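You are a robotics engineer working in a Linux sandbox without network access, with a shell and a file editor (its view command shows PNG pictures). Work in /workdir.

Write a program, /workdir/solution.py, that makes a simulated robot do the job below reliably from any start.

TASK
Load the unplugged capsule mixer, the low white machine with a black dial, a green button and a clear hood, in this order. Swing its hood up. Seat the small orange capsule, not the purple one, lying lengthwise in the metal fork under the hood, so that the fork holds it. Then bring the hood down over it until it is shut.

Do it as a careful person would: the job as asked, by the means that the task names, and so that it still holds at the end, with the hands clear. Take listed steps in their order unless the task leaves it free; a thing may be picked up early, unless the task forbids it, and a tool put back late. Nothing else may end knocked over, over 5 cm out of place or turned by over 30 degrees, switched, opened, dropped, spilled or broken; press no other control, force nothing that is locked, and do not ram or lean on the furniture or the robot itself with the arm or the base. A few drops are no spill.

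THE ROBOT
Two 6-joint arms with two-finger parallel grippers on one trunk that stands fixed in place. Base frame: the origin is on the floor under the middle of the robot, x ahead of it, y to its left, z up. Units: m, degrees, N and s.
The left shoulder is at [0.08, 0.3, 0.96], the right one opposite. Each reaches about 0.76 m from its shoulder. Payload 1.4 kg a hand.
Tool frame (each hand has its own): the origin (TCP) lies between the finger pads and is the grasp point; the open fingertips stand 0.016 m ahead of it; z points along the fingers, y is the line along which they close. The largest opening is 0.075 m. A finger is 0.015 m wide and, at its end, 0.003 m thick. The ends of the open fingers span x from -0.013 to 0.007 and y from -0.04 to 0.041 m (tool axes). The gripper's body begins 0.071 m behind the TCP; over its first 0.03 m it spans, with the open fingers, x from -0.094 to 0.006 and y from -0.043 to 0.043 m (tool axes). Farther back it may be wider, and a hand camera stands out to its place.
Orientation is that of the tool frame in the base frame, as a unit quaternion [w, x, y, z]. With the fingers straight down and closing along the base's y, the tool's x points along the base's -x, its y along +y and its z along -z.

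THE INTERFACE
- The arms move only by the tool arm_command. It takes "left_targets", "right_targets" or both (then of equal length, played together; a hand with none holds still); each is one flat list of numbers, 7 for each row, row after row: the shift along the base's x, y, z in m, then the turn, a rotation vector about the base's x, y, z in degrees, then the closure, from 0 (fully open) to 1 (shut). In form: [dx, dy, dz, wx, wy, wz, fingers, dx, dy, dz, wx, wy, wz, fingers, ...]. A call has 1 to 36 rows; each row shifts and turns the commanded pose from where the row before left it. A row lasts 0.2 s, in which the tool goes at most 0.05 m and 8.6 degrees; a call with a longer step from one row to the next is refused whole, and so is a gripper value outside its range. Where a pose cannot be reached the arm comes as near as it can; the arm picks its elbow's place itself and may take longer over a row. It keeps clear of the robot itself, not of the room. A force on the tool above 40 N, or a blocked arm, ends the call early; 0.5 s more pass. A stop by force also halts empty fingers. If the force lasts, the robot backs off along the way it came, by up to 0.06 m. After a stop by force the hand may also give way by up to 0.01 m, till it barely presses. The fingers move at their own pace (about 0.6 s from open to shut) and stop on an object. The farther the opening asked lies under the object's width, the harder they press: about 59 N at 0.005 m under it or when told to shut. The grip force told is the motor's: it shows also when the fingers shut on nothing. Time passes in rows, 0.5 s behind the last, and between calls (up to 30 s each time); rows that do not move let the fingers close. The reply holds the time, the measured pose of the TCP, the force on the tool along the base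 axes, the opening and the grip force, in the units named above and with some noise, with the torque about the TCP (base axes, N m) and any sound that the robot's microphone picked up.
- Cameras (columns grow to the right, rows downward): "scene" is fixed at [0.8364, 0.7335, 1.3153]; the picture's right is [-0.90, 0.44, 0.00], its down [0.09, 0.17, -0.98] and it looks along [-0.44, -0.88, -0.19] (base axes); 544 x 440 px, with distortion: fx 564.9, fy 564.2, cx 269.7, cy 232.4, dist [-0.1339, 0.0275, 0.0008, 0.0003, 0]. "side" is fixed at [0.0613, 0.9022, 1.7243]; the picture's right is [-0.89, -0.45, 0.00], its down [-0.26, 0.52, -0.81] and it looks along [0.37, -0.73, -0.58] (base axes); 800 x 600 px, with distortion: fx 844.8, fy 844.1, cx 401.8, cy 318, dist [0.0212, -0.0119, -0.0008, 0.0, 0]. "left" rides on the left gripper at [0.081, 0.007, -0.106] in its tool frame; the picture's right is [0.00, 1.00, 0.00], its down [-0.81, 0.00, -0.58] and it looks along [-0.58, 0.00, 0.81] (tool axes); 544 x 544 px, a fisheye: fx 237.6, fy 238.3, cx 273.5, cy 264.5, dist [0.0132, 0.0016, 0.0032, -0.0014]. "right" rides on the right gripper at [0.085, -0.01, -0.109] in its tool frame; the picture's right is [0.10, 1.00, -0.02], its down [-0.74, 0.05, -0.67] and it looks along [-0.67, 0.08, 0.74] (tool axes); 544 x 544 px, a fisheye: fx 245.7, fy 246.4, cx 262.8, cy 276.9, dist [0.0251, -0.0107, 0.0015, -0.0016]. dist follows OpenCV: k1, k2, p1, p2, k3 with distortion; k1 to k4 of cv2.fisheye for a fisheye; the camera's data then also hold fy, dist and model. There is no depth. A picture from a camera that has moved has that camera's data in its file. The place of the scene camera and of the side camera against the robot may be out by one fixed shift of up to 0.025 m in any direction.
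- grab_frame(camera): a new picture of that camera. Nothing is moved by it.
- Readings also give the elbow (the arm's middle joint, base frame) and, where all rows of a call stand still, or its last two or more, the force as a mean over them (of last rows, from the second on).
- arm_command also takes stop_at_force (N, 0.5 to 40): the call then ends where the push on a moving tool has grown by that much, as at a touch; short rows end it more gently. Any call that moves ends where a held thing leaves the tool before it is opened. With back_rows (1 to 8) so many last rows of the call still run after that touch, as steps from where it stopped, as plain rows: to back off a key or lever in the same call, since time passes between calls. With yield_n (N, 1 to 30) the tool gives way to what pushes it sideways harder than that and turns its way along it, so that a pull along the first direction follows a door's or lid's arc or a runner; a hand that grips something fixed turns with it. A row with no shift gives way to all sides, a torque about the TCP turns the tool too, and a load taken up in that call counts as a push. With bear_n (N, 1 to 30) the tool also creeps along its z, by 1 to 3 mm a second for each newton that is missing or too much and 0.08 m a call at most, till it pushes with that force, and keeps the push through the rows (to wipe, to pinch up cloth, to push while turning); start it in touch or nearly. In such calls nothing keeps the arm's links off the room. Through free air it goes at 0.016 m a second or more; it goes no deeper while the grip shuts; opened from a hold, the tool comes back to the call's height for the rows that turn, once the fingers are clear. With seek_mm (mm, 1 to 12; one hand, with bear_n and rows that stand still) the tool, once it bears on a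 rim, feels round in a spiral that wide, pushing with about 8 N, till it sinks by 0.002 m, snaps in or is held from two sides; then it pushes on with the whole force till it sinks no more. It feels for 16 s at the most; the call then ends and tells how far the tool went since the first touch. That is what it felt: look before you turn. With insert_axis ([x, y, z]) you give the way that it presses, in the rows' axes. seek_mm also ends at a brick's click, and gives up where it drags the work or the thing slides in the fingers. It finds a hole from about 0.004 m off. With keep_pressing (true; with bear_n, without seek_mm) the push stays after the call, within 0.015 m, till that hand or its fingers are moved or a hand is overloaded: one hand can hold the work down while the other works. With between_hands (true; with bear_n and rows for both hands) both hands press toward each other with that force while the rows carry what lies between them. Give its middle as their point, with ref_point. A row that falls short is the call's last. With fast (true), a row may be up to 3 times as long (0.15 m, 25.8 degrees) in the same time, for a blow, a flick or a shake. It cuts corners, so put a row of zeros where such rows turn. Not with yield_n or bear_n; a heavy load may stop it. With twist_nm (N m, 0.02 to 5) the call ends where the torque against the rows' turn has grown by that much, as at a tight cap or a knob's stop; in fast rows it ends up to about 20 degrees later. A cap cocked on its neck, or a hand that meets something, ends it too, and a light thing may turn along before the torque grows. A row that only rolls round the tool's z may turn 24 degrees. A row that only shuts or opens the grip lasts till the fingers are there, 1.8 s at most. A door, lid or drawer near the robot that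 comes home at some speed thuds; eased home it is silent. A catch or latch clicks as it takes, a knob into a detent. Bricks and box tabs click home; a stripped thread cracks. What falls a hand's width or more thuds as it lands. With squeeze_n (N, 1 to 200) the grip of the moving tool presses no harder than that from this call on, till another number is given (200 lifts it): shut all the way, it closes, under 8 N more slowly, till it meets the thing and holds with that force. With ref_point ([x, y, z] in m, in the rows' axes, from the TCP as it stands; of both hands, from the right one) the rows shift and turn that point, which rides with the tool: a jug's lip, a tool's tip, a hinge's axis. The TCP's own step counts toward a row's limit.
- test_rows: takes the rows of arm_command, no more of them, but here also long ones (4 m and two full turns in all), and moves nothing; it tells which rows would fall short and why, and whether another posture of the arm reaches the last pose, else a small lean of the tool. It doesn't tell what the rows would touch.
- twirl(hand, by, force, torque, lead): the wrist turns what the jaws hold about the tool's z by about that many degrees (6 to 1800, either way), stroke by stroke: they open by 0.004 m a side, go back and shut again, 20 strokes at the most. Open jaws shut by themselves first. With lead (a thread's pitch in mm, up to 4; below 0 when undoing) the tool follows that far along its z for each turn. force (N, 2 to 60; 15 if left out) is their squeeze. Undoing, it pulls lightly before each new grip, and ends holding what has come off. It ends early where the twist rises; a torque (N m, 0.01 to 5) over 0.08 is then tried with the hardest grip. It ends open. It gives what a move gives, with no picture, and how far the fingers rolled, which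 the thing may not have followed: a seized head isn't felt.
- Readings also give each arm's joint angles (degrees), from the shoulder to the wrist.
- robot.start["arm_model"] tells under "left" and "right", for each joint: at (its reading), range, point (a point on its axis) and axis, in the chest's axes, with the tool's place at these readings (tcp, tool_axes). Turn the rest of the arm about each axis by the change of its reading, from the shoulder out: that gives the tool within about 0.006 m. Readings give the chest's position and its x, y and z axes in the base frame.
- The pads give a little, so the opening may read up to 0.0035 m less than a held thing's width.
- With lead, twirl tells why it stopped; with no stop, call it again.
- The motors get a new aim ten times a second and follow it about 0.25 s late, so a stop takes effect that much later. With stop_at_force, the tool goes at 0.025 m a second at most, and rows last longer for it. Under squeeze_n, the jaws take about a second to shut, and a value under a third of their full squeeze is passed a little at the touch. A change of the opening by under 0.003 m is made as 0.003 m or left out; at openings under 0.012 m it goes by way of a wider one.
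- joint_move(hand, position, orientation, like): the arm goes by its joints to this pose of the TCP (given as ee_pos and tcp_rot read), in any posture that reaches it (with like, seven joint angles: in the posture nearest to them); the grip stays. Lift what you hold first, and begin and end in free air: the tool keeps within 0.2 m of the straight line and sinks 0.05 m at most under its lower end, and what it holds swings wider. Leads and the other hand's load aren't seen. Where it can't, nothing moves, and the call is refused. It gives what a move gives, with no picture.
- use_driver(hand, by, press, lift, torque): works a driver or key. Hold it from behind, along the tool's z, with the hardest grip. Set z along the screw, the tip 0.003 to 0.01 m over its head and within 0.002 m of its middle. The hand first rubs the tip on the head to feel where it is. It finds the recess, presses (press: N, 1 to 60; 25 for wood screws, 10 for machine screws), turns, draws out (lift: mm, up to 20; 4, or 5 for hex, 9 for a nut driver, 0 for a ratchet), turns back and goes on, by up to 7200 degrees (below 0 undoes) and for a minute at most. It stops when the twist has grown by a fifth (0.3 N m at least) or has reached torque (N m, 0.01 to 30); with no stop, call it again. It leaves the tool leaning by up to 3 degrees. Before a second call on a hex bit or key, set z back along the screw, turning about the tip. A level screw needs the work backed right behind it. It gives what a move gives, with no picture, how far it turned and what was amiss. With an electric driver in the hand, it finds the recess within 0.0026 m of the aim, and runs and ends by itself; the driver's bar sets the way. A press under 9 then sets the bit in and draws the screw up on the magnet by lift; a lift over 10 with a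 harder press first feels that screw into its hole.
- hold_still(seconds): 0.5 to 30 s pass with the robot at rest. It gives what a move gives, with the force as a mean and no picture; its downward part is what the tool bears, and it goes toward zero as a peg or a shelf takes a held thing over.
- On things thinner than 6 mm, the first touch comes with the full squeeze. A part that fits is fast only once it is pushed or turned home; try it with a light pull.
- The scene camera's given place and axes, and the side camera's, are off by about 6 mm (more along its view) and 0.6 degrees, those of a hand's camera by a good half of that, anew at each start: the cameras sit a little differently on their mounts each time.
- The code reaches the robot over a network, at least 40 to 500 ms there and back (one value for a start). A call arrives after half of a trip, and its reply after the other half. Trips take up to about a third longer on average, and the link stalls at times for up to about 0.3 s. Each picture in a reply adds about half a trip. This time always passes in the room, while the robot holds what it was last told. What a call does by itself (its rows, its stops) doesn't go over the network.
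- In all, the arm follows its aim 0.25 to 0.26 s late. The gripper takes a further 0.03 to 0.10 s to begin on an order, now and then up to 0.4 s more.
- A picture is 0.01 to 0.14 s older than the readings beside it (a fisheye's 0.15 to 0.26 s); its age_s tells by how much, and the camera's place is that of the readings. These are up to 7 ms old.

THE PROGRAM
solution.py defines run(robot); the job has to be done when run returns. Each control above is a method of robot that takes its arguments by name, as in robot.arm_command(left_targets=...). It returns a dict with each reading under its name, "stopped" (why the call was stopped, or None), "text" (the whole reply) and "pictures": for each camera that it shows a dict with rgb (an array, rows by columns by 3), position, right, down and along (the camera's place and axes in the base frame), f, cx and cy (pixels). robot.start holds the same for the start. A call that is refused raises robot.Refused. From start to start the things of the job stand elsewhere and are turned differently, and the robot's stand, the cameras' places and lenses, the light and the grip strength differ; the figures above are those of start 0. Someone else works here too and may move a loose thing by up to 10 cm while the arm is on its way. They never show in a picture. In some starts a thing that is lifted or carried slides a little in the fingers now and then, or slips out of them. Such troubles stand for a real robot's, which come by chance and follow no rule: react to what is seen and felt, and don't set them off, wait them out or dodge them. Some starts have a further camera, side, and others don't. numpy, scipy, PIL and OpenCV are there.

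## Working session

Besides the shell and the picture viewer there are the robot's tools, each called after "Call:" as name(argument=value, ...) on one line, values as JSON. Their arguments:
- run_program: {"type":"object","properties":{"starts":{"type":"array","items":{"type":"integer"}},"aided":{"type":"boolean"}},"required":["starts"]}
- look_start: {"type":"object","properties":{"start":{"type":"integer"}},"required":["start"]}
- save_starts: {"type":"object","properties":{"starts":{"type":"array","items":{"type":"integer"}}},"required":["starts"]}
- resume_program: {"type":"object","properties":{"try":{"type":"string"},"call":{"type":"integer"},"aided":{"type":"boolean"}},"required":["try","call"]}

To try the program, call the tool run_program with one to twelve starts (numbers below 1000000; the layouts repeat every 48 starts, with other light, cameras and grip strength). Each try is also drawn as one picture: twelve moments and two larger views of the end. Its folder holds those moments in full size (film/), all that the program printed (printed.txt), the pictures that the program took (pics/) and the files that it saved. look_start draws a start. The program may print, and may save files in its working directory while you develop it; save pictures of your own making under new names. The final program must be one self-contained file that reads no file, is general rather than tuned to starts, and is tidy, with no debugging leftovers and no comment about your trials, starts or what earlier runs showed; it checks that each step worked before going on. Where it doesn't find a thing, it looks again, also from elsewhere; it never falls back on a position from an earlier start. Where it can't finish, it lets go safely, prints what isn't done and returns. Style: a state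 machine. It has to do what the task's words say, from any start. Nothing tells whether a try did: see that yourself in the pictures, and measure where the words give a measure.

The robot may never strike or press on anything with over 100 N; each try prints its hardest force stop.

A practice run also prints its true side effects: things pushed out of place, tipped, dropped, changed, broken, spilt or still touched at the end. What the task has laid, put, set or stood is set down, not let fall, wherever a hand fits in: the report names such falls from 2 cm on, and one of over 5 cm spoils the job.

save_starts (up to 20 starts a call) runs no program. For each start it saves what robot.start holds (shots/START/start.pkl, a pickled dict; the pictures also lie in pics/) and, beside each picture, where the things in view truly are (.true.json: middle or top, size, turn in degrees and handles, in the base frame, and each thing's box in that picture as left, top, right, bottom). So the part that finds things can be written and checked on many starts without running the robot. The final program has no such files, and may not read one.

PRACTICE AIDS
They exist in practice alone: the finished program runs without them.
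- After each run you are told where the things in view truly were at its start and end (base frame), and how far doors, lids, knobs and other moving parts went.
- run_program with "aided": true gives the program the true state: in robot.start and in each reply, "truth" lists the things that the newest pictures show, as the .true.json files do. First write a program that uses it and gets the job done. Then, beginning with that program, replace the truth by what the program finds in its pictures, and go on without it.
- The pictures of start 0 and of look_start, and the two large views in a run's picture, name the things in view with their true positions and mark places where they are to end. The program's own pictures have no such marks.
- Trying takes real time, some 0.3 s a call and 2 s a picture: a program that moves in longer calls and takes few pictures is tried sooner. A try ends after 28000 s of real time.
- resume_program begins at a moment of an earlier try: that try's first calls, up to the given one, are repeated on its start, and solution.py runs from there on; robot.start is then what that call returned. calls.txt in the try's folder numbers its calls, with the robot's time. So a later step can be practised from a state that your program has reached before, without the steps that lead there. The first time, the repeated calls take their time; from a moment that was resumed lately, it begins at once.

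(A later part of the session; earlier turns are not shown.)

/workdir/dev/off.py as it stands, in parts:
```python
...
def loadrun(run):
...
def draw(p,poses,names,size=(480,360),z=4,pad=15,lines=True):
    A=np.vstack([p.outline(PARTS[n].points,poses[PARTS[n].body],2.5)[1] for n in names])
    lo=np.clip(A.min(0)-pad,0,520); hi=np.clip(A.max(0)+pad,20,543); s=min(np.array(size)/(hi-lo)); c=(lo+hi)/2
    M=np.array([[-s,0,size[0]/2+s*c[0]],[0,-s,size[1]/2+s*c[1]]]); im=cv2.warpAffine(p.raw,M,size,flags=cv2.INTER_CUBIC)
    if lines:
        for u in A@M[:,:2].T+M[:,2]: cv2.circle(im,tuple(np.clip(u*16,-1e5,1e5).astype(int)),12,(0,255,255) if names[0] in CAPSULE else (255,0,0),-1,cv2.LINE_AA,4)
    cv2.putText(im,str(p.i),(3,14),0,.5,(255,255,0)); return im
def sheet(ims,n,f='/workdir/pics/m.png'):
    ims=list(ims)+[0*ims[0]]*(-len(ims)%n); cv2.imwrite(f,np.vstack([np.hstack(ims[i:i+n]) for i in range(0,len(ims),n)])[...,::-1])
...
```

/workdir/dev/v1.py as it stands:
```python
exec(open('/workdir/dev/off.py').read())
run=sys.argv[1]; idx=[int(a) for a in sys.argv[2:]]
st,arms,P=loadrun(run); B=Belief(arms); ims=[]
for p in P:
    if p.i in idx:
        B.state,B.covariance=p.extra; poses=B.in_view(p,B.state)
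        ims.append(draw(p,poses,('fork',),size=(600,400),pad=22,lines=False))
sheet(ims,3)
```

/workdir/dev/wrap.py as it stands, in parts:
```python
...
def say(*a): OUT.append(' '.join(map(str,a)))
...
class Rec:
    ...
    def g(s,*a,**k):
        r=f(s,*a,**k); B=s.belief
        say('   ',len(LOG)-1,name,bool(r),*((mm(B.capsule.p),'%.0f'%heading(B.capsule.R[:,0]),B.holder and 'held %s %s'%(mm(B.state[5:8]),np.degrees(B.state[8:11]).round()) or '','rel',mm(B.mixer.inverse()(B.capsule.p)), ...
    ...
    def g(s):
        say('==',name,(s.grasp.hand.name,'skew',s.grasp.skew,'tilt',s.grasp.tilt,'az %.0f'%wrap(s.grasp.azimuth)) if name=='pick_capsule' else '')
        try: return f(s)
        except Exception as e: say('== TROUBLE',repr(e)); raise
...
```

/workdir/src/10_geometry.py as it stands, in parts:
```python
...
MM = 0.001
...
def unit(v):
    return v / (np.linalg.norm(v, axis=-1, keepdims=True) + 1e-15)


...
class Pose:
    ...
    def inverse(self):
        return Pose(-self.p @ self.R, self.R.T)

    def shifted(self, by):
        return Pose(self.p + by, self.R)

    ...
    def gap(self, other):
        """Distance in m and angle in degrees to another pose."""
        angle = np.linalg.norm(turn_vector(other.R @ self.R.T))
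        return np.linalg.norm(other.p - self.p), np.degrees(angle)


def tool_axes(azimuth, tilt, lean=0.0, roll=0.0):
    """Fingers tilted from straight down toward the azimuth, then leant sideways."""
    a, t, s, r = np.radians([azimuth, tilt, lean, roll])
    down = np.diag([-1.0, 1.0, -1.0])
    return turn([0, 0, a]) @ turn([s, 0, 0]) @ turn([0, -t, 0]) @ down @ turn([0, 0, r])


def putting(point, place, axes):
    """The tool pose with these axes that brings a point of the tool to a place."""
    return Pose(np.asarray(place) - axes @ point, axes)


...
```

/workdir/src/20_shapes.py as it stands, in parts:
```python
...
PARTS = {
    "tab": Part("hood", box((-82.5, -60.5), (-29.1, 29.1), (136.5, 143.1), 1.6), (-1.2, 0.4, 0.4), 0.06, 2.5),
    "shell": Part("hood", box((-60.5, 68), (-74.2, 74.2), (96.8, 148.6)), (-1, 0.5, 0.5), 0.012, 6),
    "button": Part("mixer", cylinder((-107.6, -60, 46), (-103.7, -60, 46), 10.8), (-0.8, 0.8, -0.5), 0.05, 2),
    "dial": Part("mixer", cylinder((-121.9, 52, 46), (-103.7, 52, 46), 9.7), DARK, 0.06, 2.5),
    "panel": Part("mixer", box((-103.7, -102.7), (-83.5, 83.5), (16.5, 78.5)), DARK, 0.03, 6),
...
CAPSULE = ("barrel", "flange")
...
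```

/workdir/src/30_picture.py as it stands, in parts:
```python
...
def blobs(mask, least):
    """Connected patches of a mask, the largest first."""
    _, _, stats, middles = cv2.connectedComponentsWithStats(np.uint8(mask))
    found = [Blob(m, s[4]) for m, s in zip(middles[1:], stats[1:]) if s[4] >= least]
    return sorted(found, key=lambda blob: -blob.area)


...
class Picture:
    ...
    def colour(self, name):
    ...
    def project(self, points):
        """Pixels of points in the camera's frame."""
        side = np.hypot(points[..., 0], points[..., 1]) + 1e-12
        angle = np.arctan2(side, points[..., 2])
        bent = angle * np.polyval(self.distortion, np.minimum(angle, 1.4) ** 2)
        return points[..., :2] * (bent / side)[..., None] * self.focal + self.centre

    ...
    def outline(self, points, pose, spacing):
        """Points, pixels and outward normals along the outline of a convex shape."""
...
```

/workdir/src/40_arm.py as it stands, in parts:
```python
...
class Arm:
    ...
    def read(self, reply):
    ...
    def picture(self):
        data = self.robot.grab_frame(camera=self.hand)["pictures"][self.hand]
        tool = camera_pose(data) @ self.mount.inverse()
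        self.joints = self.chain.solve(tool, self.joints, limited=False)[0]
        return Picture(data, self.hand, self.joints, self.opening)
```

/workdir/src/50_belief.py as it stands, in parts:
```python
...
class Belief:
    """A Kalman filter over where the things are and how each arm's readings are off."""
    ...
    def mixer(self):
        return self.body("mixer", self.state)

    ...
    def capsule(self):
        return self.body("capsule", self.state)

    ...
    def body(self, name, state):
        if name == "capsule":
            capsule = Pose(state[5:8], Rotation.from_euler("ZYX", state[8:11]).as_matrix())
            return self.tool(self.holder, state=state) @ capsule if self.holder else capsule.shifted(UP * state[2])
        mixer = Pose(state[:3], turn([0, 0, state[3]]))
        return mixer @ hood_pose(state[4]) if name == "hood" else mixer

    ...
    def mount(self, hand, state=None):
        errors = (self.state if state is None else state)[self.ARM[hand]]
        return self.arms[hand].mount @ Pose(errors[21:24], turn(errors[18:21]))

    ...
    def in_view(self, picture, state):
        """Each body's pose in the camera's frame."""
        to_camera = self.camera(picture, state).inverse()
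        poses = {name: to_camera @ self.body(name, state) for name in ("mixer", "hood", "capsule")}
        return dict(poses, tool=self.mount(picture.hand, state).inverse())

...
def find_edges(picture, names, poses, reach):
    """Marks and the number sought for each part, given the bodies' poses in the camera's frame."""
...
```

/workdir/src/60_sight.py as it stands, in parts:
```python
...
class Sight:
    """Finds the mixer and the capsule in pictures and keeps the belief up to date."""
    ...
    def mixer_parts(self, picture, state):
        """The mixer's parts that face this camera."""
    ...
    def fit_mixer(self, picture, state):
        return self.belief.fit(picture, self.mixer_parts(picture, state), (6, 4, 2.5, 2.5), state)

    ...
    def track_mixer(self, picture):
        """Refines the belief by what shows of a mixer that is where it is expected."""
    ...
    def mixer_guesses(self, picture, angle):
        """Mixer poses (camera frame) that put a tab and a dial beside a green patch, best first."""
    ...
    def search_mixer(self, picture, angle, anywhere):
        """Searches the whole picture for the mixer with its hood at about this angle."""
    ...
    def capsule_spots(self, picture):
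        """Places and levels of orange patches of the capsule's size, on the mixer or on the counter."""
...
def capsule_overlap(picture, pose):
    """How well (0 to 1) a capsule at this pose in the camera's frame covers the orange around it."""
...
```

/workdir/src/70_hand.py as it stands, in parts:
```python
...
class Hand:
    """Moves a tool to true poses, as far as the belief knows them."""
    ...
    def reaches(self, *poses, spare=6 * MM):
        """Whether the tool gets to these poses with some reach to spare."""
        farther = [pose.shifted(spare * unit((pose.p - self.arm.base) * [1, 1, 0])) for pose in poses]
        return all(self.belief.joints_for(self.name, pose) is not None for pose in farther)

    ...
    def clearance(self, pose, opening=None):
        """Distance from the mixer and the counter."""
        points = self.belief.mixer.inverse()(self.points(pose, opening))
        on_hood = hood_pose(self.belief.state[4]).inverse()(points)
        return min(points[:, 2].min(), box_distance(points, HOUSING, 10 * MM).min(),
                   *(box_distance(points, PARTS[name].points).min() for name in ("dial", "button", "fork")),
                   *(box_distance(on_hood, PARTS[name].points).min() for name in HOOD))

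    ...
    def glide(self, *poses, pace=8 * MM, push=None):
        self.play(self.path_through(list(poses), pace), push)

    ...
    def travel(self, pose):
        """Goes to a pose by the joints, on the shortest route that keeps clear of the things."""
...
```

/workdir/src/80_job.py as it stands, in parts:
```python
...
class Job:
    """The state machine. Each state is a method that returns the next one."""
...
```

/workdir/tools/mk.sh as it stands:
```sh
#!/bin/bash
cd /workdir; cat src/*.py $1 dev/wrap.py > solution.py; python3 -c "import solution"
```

```bash
cd /workdir && cat > dev/t7.py <<'E'
exec(open('/workdir/dev/off.py').read())
st,arms,P=loadrun('010_start0'); B=Belief(arms); B.state,B.covariance=[p for p in P if p.i==88][0].extra
h=Hand(arms['left'],B); rng=np.random.default_rng(0)
for cam in [(0,0,175),(0,15,190),(0,55,140),(0,60,122),(-20,30,160),(-25,0,165)]:
    best=[]
    for _ in range(3000):
        az,t,r=rng.uniform(-70,40),rng.uniform(20,95),rng.uniform(-140,140)
        pose=B.mixer@putting(arms['left'].mount.p,np.array(cam)*MM,tool_axes(az,t,roll=r))
        d=unit((pose@arms['left'].mount).inverse()(B.mixer([0,0,.112])))
        if d[2]<0.66: continue
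        c=h.clearance(pose,0.075)
        if c<0.012 or not h.reaches(pose): continue
        best.append((d[2],az,t,r,c,d))
    best.sort(key=lambda b:-b[0]); print(cam,len(best),[np.round(b[:5],2) for b in best[:2]])
E
python3 dev/t7.py
```

```text
(0, 0, 175) 0 []
(0, 15, 190) 0 []
(0, 55, 140) 10 [array([  0.79, -64.05,  77.21,  49.67,   0.02]), array([  0.78, -65.15,  69.64,  29.68,   0.02])]
(0, 60, 122) 0 []
(-20, 30, 160) 1 [array([  0.68, -54.98,  50.95,  36.62,   0.01])]
(-25, 0, 165) 0 []
```

```bash
cd /workdir && sed -i 's/^for cam in .*/for cam in [(0,0,230),(-30,0,225),(0,40,200),(0,80,200),(0,70,165),(0,85,135),(0,100,122),(-50,0,200)]:/' dev/t7.py && python3 dev/t7.py
```

```text
(0, 0, 230) 0 []
(-30, 0, 225) 2 [array([  0.68,   6.92,  47.17, -92.71,   0.01]), array([  0.67,  18.07,  33.86, -76.9 ,   0.01])]
(0, 40, 200) 0 []
(0, 80, 200) 28 [array([  0.88, -51.69,  45.15,  56.97,   0.01]), array([  0.86, -49.8 ,  50.44,  61.56,   0.02])]
(0, 70, 165) 11 [array([  0.85, -69.18,  56.34,  44.52,   0.01]), array([  0.83, -69.51,  58.14,  42.26,   0.02])]
(0, 85, 135) 17 [array([  0.92, -67.47,  69.28,  38.43,   0.01]), array([  0.89, -64.51,  77.99,  49.41,   0.01])]
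(0, 100, 122) 0 []
(-50, 0, 200) 0 []
```

```bash
cd /workdir && cat > dev/e10.py <<'E'

def _loc(self):
    h=self.worker; B=self.belief
    for cam,az,t,r in [((0,85,205),-50,48,58),((0,72,168),-68,57,43),((0,85,138),-66,72,42),((0,57,143),-65,70,30),((-20,30,165),-55,51,37),((-35,0,228),10,45,-88)]:
        try:
            pose=B.mixer@putting(h.arm.mount.p,np.array(cam)*MM,tool_axes(az,t,roll=r))
            h.travel(pose.shifted(B.mixer.R@[-.02,0,.02])); self.sight.track_mixer(h.picture())
            pose=B.mixer@putting(h.arm.mount.p,np.array(cam)*MM,tool_axes(az,t,roll=r))
            h.glide(pose); self.sight.track_mixer(h.picture())
            h.glide(pose.shifted(B.mixer.R@[-.02,0,.02]))
        except Trouble as e: say('trouble',e)
    return None
Job.locate_capsule=_loc
E
tools/mk.sh dev/e10.py
```

```text
(no output)
```

Call:
run_program(starts=[0], aided=true)

```text
start 0: the program ran to its end; ended at 146 s after 72 calls; force stops 0; side effects: none; picture: runs/011_start0/film.png
truly, at the start (base frame, m): mixer hood middle [0.641, 0.138, 0.996], turned to -0.0 degrees (shut 0.0, open 100.0); cement capsule middle [0.576, -0.273, 0.87], turned 85.0 degrees; mixer fork inside top [0.641, 0.138, 0.97], turned -87.0 degrees; mixer time dial middle [0.526, 0.184, 0.909], turned to 0.0 degrees (shut 0.0, open 140.0); mixer start button middle [0.54, 0.072, 0.909], slid to -0.0 (shut 0.0, open 0.003); capsule mixer middle [0.64, 0.138, 0.913], turned -87.0 degrees; cement capsule middle [0.698, -0.326, 0.87], turned -87.0 degrees; mixer fork middle [0.644, 0.139, 0.971], slid to 0.0 (shut -0.005, open 0.005); root canal top drawer middle [0.67, 0.32, 0.729], slid to 0.0 (shut 0.0, open 0.36); composite syringe middle [0.704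, 0.425, 0.871], turned -87.0 degrees; brace top drawer middle [0.703, -0.244, 0.729], slid to -0.0 (shut 0.0, open 0.36); dappen dish middle [0.775, -0.274, 0.877], turned -87.0 degrees; root canal third drawer middle [0.67, 0.32, 0.591], slid to 0.0 (shut 0.0, open 0.36); control vial middle [0.817, 0.379, 0.893], turned -87.0 degrees; brace third drawer middle [0.703, -0.244, 0.591], slid to 0.0 (shut 0.0, open 0.36); capsule mixer cord middle [0.814, 0.171, 0.886]
truly, at the end (base frame, m): mixer hood middle [0.745, 0.145, 1.035], turned to 88.3 degrees (shut 0.0, open 100.0); cement capsule middle [0.576, -0.273, 0.87], turned 85.0 degrees; mixer fork inside top [0.641, 0.139, 0.97], turned -87.0 degrees; mixer fork middle [0.644, 0.139, 0.971], slid to 0.0 (shut -0.005, open 0.005); capsule mixer middle [0.64, 0.138, 0.913], turned -87.0 degrees; mixer time dial middle [0.526, 0.184, 0.909], turned to 0.0 degrees (shut 0.0, open 140.0); capsule mixer cord middle [0.814, 0.171, 0.886]; mixer start button middle [0.54, 0.073, 0.909], slid to -0.0 (shut 0.0, open 0.003); composite syringe middle [0.704, 0.425, 0.871], turned -87.0 degrees; control vial middle [0.817, 0.379, 0.893], turned -87.0 degrees; spore vial middle [0.822, 0.46, 0.893], turned -87.0 degrees; root canal top drawer middle [0.67, 0.32, 0.729], slid to 0.0 (shut 0.0, open 0.36); spore incubator power switch middle [0.906, 0.369, 0.891], turned to -25.0 degrees (shut -25.0, open 25.0); capsule mixer plug middle [0.961, 0.137, 0.885], turned -87.0 degrees; incubator lid middle [0.989, 0.419, 0.968], turned to -0.0 degrees (shut 0.0, open 100.0); cement capsule middle [0.698, -0.326, 0.87], turned -87.0 degrees
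truly, parts that move: mixer hood turns from 0 (shut) to 100 (open) degrees: -0 at the start, -0 to 88.3 on the way, 88.3 at the end; mixer time dial turns from 0 (shut) to 140 (open) degrees: 0 at the start, 0 to 0 on the way, 0 at the end; mixer start button slides from 0 (shut) to 3 (open) mm: -0 at the start, -0 to -0 on the way, -0 at the end; mixer fork slides from -5 (shut) to 5 (open) mm: 0 at the start, 0 to 0 on the way, 0 at the end; root canal top drawer slides from 0 (shut) to 360 (open) mm: 0 at the start, 0 to 0 on the way, 0 at the end; brace top drawer slides from 0 (shut) to 360 (open) mm: -0 at the start, -0 to -0 on the way, -0 at the end; root canal third drawer slides from 0 (shut) to 360 (open) mm: 0 at the start, 0 to 0 on the way, 0 at the end; brace third drawer slides from 0 (shut) to 360 (open) mm: 0 at the start, 0 to 0 on the way, 0 at the end
```

```bash
cd /workdir && awk '/== locate_capsule/{f=1} f' runs/011_start0/out.txt | grep -v ' tip ' | cut -c1-120 | head -40; python3 dev/v1.py 011_start0 $(seq 42 72)
```

```text
== locate_capsule 
    43 track_mixer True [648.4 139.8 861.7] 3.3 hood 88.3
    45 track_mixer True [648.4 138.6 862. ] 3.2 hood 88.5
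    48 track_mixer True [648.  138.7 862.6] 3.1 hood 88.3
    50 track_mixer True [647.9 138.9 862.3] 3.2 hood 88.5
    53 track_mixer True [647.9 139.2 862.8] 3.5 hood 88.5
    55 track_mixer True [648.  138.1 863.2] 3.1 hood 88.3
    58 track_mixer True [648.1 137.9 863.2] 3.0 hood 88.3
    60 track_mixer True [648.2 138.  863.2] 3.0 hood 88.4
    63 track_mixer True [648.1 137.9 863.1] 2.7 hood 88.4
    65 track_mixer False [648.1 137.9 863.1] 2.7 hood 88.4
    69 track_mixer True [648.  138.2 863.1] 3.0 hood 88.4
    71 track_mixer True [647.7 138.4 862.9] 3.3 hood 88.4
```

View /workdir/pics/m.png

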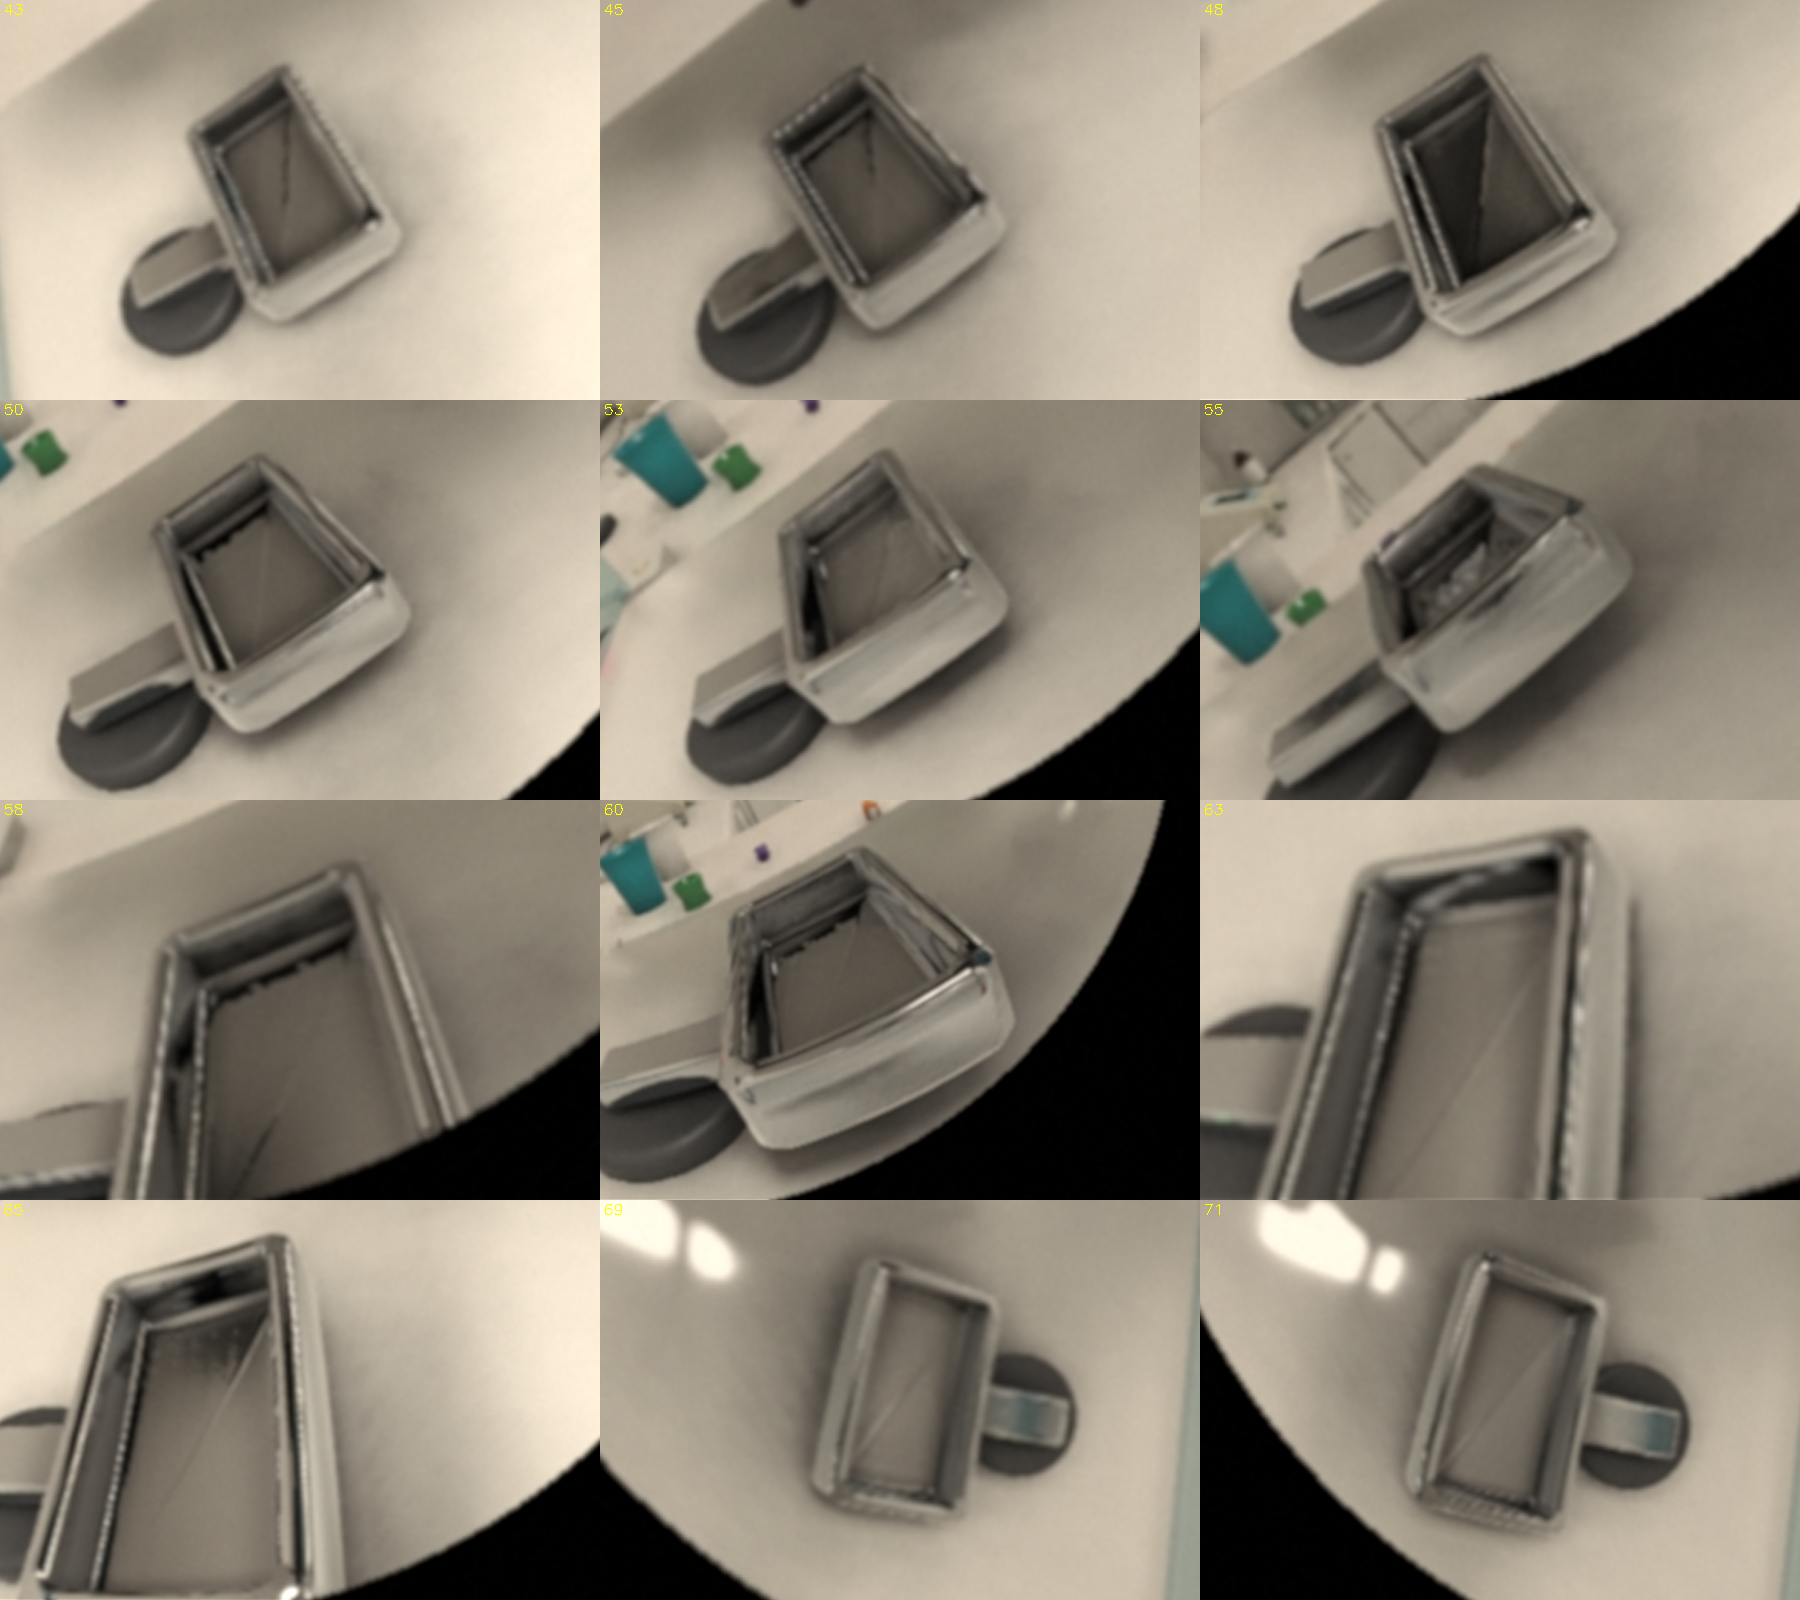

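```bash
cd /workdir && cat > dev/v2.py <<'E'
exec(open('/workdir/dev/off.py').read())
st,arms,P=loadrun('011_start0'); B=Belief(arms); ims=[]
# rectify onto horizontal planes
for z in (115,107):
  for p in P:
    if p.i in (45,48,63,65,69,71):
        B.state,B.covariance=p.extra; M=B.in_view(p,B.state)['mixer']; s=8
        X,Y=np.meshgrid((np.arange(300)-150)/s,-(np.arange(460)-230)/s)
        px=p.project(M(np.dstack([X,Y,0*X+z])*MM)); im=cv2.remap(p.raw,np.float32(px),None,cv2.INTER_LANCZOS4)
        for x in (-10,10):
            for y in np.linspace(-19.5,19.5,5): cv2.circle(im,(int(150+s*x),int(230-s*y)),2,(255,0,0),-1)
        cv2.putText(im,f'{p.i} z{z} eye {(M.inverse().p*1000).round()}',(3,14),0,.45,(255,255,0)); ims.append(im)
sheet(ims,6)
E
python3 dev/v2.py
```

```text
(no output)
```

View /workdir/pics/m.png

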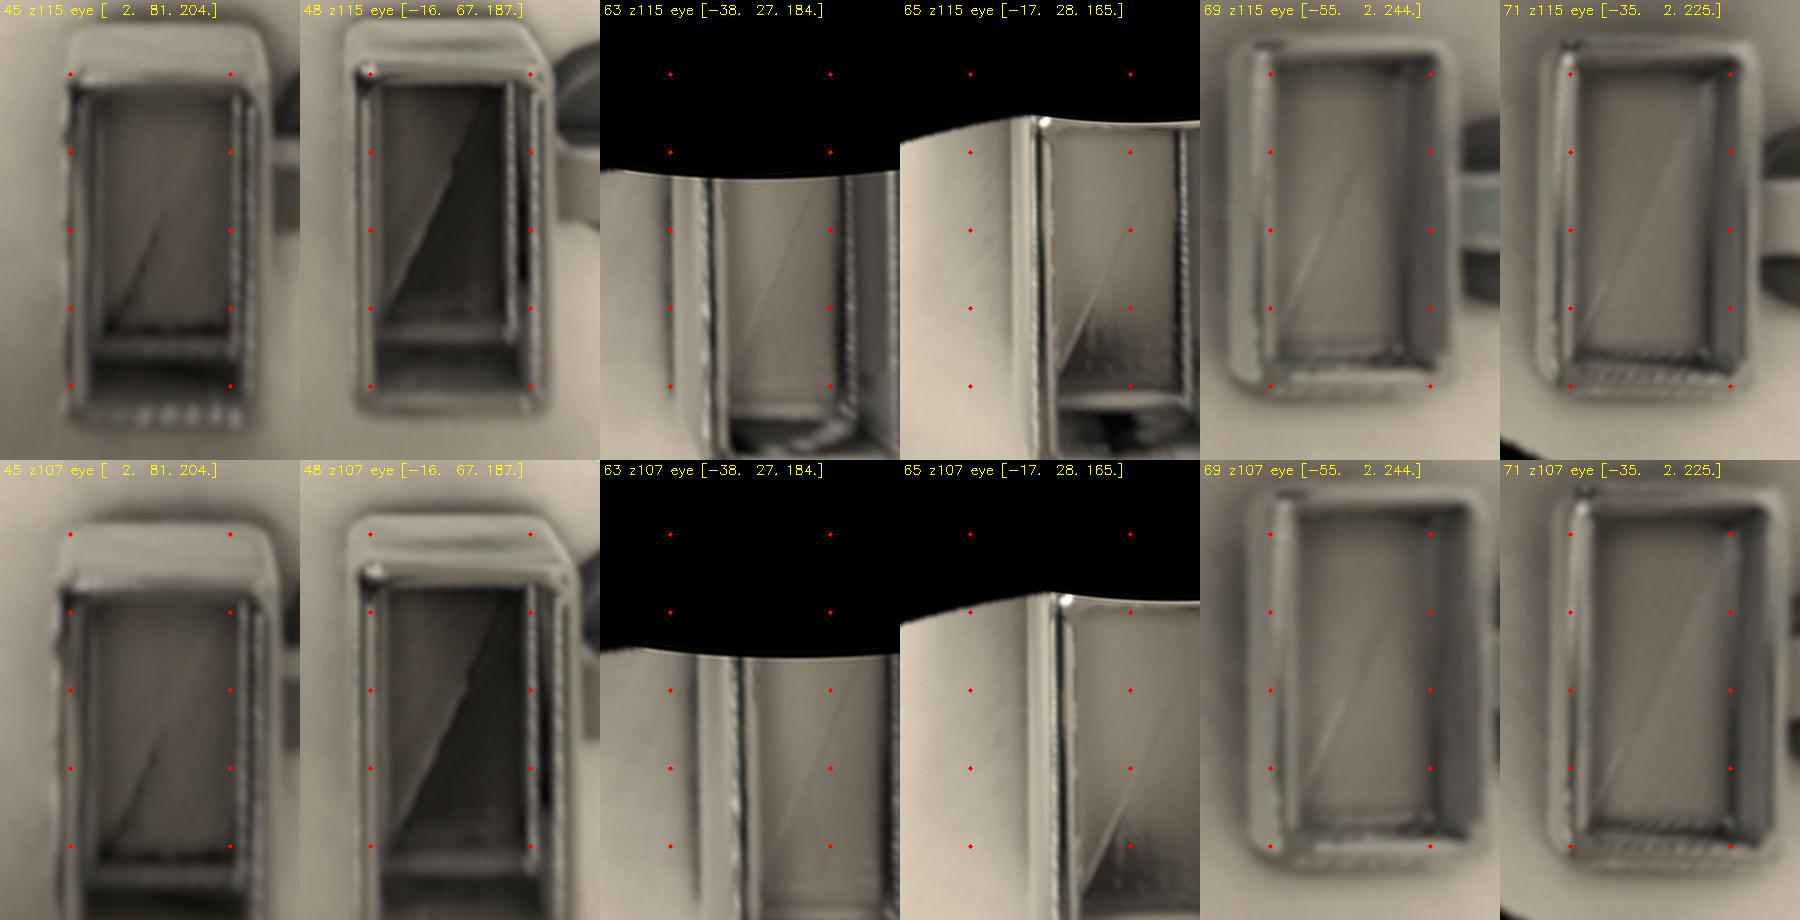

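```bash
cd /workdir && cat > dev/v3.py <<'E'
exec(open('/workdir/dev/off.py').read())
st,arms,P=loadrun('010_start5'); B=Belief(arms); S=Sight(B); ims=[]
for p in P:
    if p.i in (45,48,55,62):
        B.state,B.covariance=p.extra
        fit=B.fit(p,CAPSULE,(9,5,2.5,2.5)); poses=B.in_view(p,fit.state)
        print(p.i,p.hand,capsule_overlap(p,poses['capsule']),fit.matched,fit.sought,B.capsule.gap(B.body('capsule',fit.state)),S.capsule_spots(p),blobs(p.colour('orange'),15)[:3])
        ims.append(draw(p,B.in_view(p,B.state),CAPSULE,size=(450,400),pad=22)); ims.append(draw(p,poses,CAPSULE,size=(450,400),pad=12))
sheet(ims,4)
print([(p.i,p.hand) for p in P][:20])
E
python3 dev/v3.py; awk '/== locate_capsule/{f=1} f' runs/010_start5/out.txt | cut -c1-170 | head -24
```

```text
48 left 0.6420305 {'barrel': 23, 'flange': 18} {'barrel': 23, 'flange': 29} (np.float64(0.0025263792938504323), np.float64(3.082765967311239)) [(array([ 0.5901, -0.1138,  0.8556]), 0)] [Blob(middle=array([256.0952, 164.1732]), area=np.int32(231))]
55 left 0.07286142 {'barrel': 0, 'flange': 8} {'barrel': 23, 'flange': 30} (np.float64(0.002095422707157149), np.float64(0.0334102421535323)) [(array([ 0.5897, -0.1128,  0.855 ]), 0)] [Blob(middle=array([241.6336, 164.7198]), area=np.int32(232))]
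62 left 0.63499796 {'barrel': 23, 'flange': 17} {'barrel': 23, 'flange': 30} (np.float64(0.001372115033888976), np.float64(0.9694158426046123)) [(array([ 0.5925, -0.1131,  0.8564]), 0)] [Blob(middle=array([259.8927, 163.6223]), area=np.int32(233))]
[(6, 'left'), (8, 'left'), (11, 'left'), (13, 'left'), (24, 'left'), (26, 'left'), (41, 'left'), (44, 'right'), (48, 'left'), (52, 'right'), (55, 'left'), (59, 'right'), (62, 'left'), (66, 'right'), (69, 'left'), (73, 'right'), (76, 'left'), (80, 'right'), (83, 'left'), (87, 'right')]
== locate_capsule 
  42 74s l 10 tip [-235.9  174.8  242.8] err [-0.2  0.1 -0.3] F [ 0.  -1.6 -1.5]  hood 90.4 cap [ -80. -246.    7.] 140.0 0
  43 76s r 4 tip [-293.3 -339.7  238.5] err [ 1.4 -0.2 -4.6] F [ 1.7 -1.2  2.6]  hood 90.4 cap [ -80. -246.    7.] 140.0 0
  43 r grip 75.0 -> 75.0 0.1 hood 90.4 cap [ -80. -246.    7.] 140.0 0
    44 track_mixer False [640.4 148.2 850.3] 5.4 hood 88.9
    44 search_mixer False [640.4 148.2 850.3] 5.4 hood 88.9
    44 find_capsule True [ 583.2 -106.2  855.7] 149  rel [ -80.8 -247.9    7. ] hood 90.4 cap [ -80. -246.    7.] 140.0 0
== choose_grasp 
== pick_capsule ('left', 'skew', 180, 'tilt', 44, 'az -31')
  45 78s r 4 tip [-292.4 -424.7  242.3] err [-0.2 -2.  -2.3] F [-0.3 -0.4 -2.3]  hood 90.4 cap [ -80. -246.    7.] 140.0 0
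  46 l grip 36.0 -> 36.0 0.2 hood 90.4 cap [ -80. -246.    7.] 140.0 0
  47 86s l 22 tip [-104.5 -227.    93. ] err [ 0.8 -2.3  1.3] F [-9.4  9.1 -4.4]  hood 90.4 cap [ -80. -246.    7.] 140.0 0
    48 track_mixer True [640.9 147.1 848.6] 5.2 hood 88.5
    48 track_capsule False [ 583.2 -106.2  855.6] 149  rel [ -80.4 -247.     7. ] hood 90.4 cap [ -80. -246.    7.] 140.0 0
    48 find_capsule False [ 583.2 -106.2  855.6] 149  rel [ -80.4 -247.     7. ] hood 90.4 cap [ -80. -246.    7.] 140.0 0
  49 89s l 6 tip [ -93.2 -236.1   53.2] err [ 0.  -1.4  1.4] F [ 1.6 -0.8  1.4]  hood 90.4 cap [ -80. -246.    7.] 140.0 0
== locate_capsule 
  50 95s l 24 tip [-238.3  177.2  247.6] err [-1.8  1.9  2.8] F [ 1.5 -2.4  1. ]  hood 90.4 cap [ -80. -246.    7.] 140.0 0
  51 96s r 4 tip [-296.2 -338.2  246. ] err [-2.3  1.2  1.2] F [ 1.6 -0.7 -0.2]  hood 90.4 cap [ -80. -246.    7.] 140.0 0
  51 r grip 75.0 -> 75.0 0.0 hood 90.4 cap [ -80. -246.    7.] 140.0 0
    52 track_mixer False [640.9 147.1 848.6] 5.2 hood 88.5
    52 search_mixer False [640.9 147.1 848.6] 5.2 hood 88.5
    52 find_capsule True [594.9 -98.6 855.2] 151  rel [ -68.2 -240.5    7. ] hood 90.4 cap [ -80. -246.    7.] 140.0 0
== choose_grasp 
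```

View /workdir/pics/m.png

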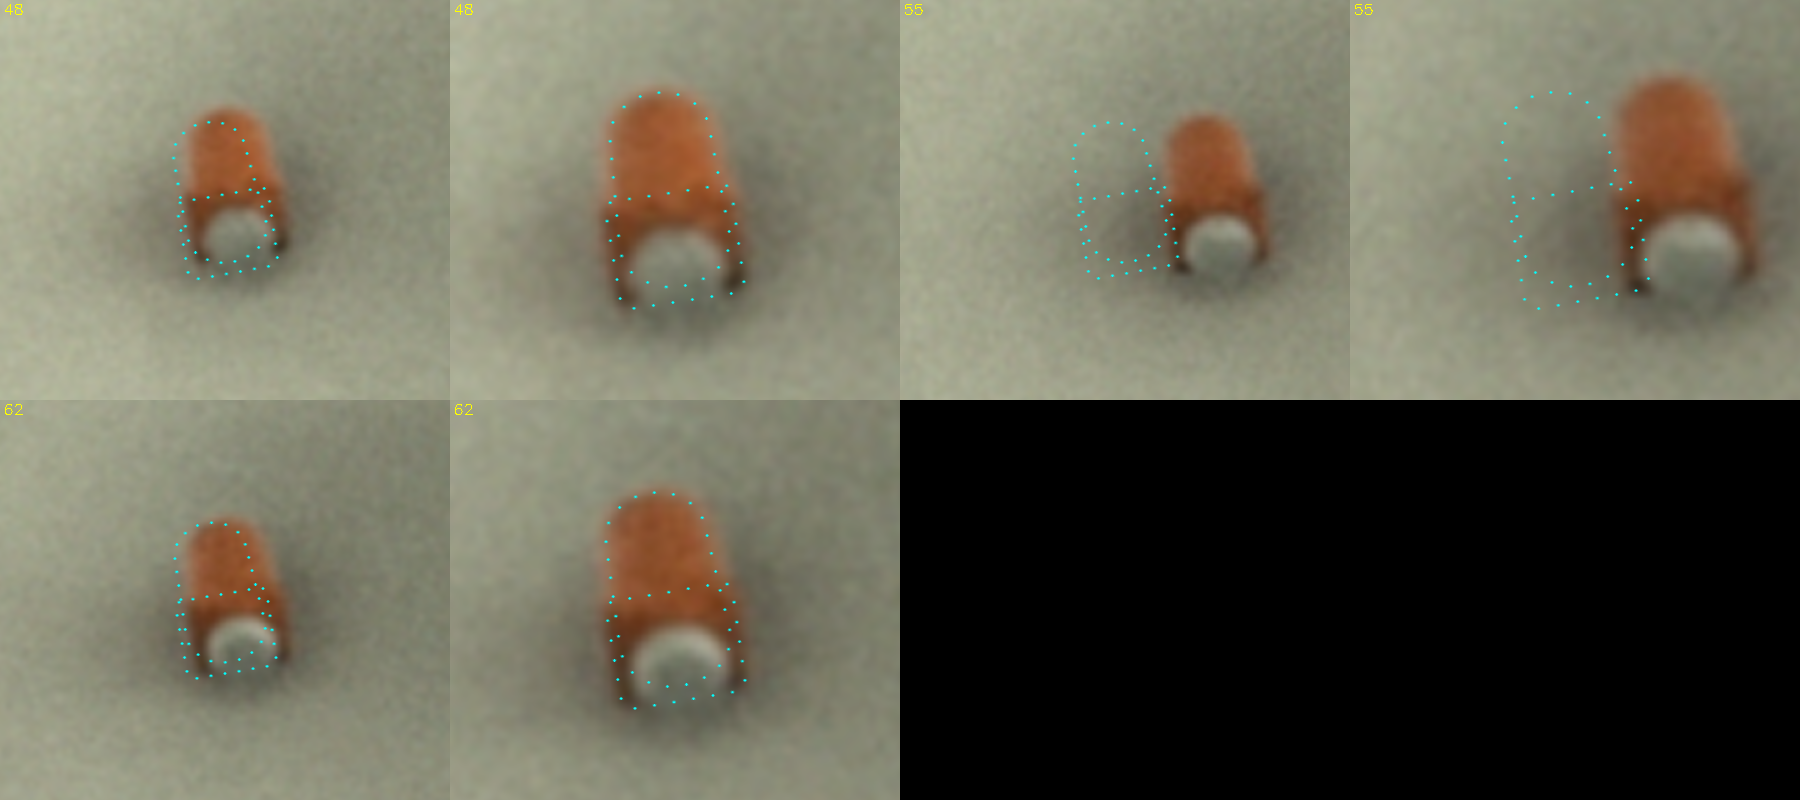

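```bash
cd /workdir && cat tools/ed.py && cat > dev/v4.py <<'E'
exec(open('/workdir/dev/off.py').read())
ims=[]
for run in ('010_start5','010_start0'):
  st,arms,P=loadrun(run); B=Belief(arms); S=Sight(B)
  for p in P:
    if p.i in (44,):
        B.state,B.covariance=p.extra
        names=S.mixer_parts(p,B.state); ims.append(cv2.resize(p.raw[::-1,::-1],(600,600)))
        ims.append(draw(p,B.in_view(p,B.state),names,size=(600,600),pad=22))
        G=S.mixer_guesses(p,B.state[4]); print(len(G),[g.inverse().p for g in G],B.in_view(p,B.state)['mixer'].inverse().p)
        fits=[]; w=S.whole
        S.whole=lambda f:(fits.append(f),print(f.matched,f.sought),w(f))[2]
        S.search_mixer(p,B.state[4],False)
        ims.append(draw(p,B.in_view(p,fits[0].state if fits else B.state),names,size=(600,600),pad=22))
sheet(ims,3)
E
python3 dev/v4.py
```

```text
def sub(f,*pairs):
    f='/workdir/'+f; s=open(f).read()
    for a,b in pairs:
        assert s.count(a)==1,(f,a,s.count(a)); s=s.replace(a,b)
    open(f,'w').write(s)
def between(f,a,b,new):
    f='/workdir/'+f; s=open(f).read(); i=s.index(a); j=s.index(b,i+1); open(f,'w').write(s[:i]+new+s[j:])
1 [array([-0.4656, -0.3515,  0.3047])] [-0.439  -0.3709  0.2905]
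{'tab': 8, 'shell': 18, 'button': 15, 'dial': 13, 'panel': 21, 'screen': 10, 'fork': 11} {'tab': 9, 'shell': 25, 'button': 15, 'dial': 13, 'panel': 27, 'screen': 10, 'fork': 15}
0 [] [-0.4291 -0.3782  0.279 ]
```

View /workdir/pics/m.png

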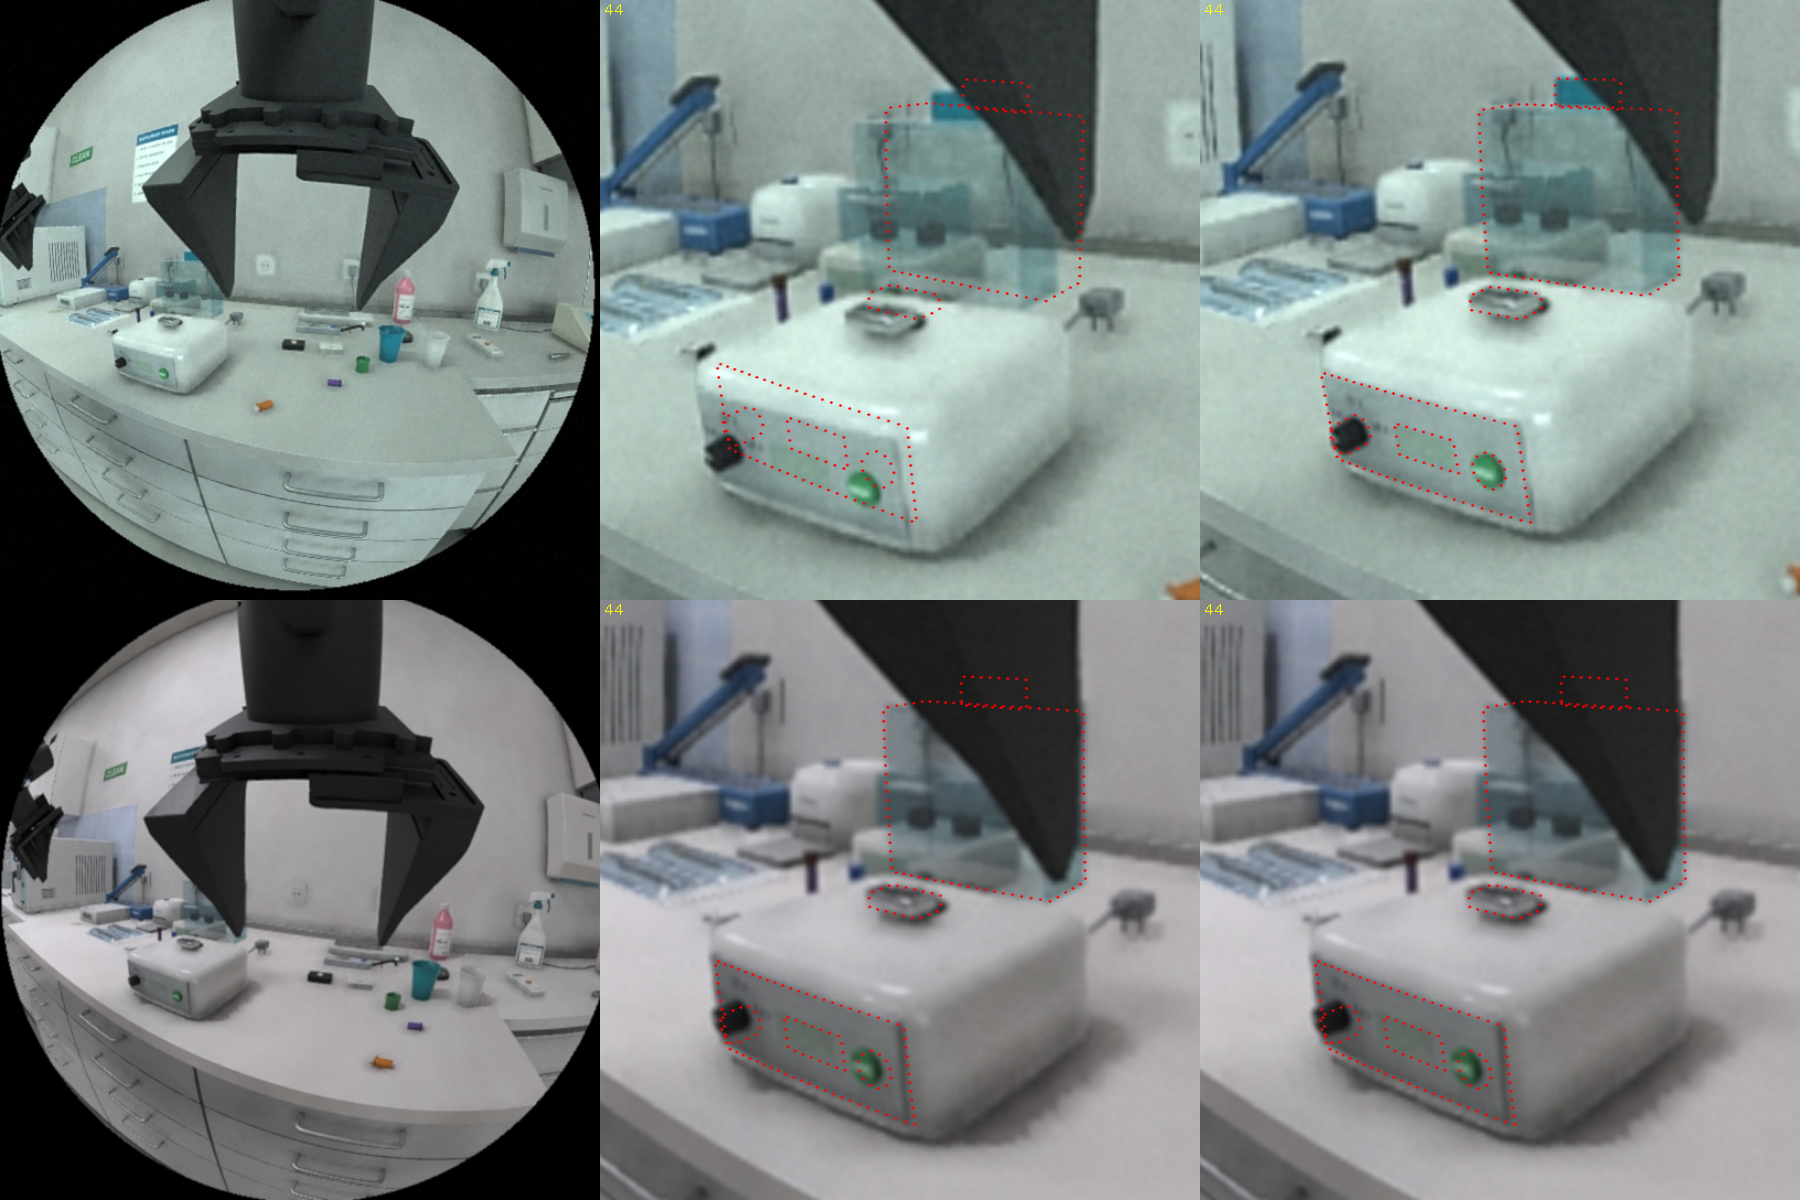

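```bash
cd /workdir && cat > dev/v5.py <<'E'
exec(open('/workdir/dev/off.py').read())
run=sys.argv[1]; idx=[int(a) for a in sys.argv[2:]]
st,arms,P=loadrun(run); B=Belief(arms); S=Sight(B); ims=[]
for p in P:
    if p.i in idx:
        B.state,B.covariance=p.extra[:2]; poses=B.in_view(p,B.state); names=S.mixer_parts(p,B.state)
        im=p.raw.copy(); found=find_edges(p,names,poses,2.5)
        for n in names:
            for u in p.outline(PARTS[n].points,poses[PARTS[n].body],5)[1]: cv2.circle(im,tuple(np.clip(u*16,-1e5,1e5).astype(int)),10,(255,0,0),-1,cv2.LINE_AA,4)
        im=im[::-1,::-1].copy(); cv2.putText(im,str(p.i),(3,14),0,.5,(255,255,0)); ims.append(im)
        f=S.fit_mixer(p,B.state); print(p.i,{n:(f.matched[n],f.sought[n]) for n in names})
sheet(ims,min(3,len(ims)))
E
python3 dev/v5.py 010_start0 88 92 96
```

```text
88 {'tab': (24, 39), 'shell': (29, 52), 'button': (42, 43), 'dial': (34, 48), 'panel': (83, 104), 'screen': (37, 39), 'fork': (35, 38)}
92 {'tab': (0, 0), 'shell': (23, 51), 'button': (0, 0), 'dial': (0, 0), 'panel': (0, 29), 'screen': (0, 0), 'fork': (50, 56)}
96 {'tab': (0, 0), 'shell': (30, 46), 'button': (0, 0), 'dial': (0, 0), 'panel': (30, 33), 'screen': (0, 0), 'fork': (17, 40)}
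```

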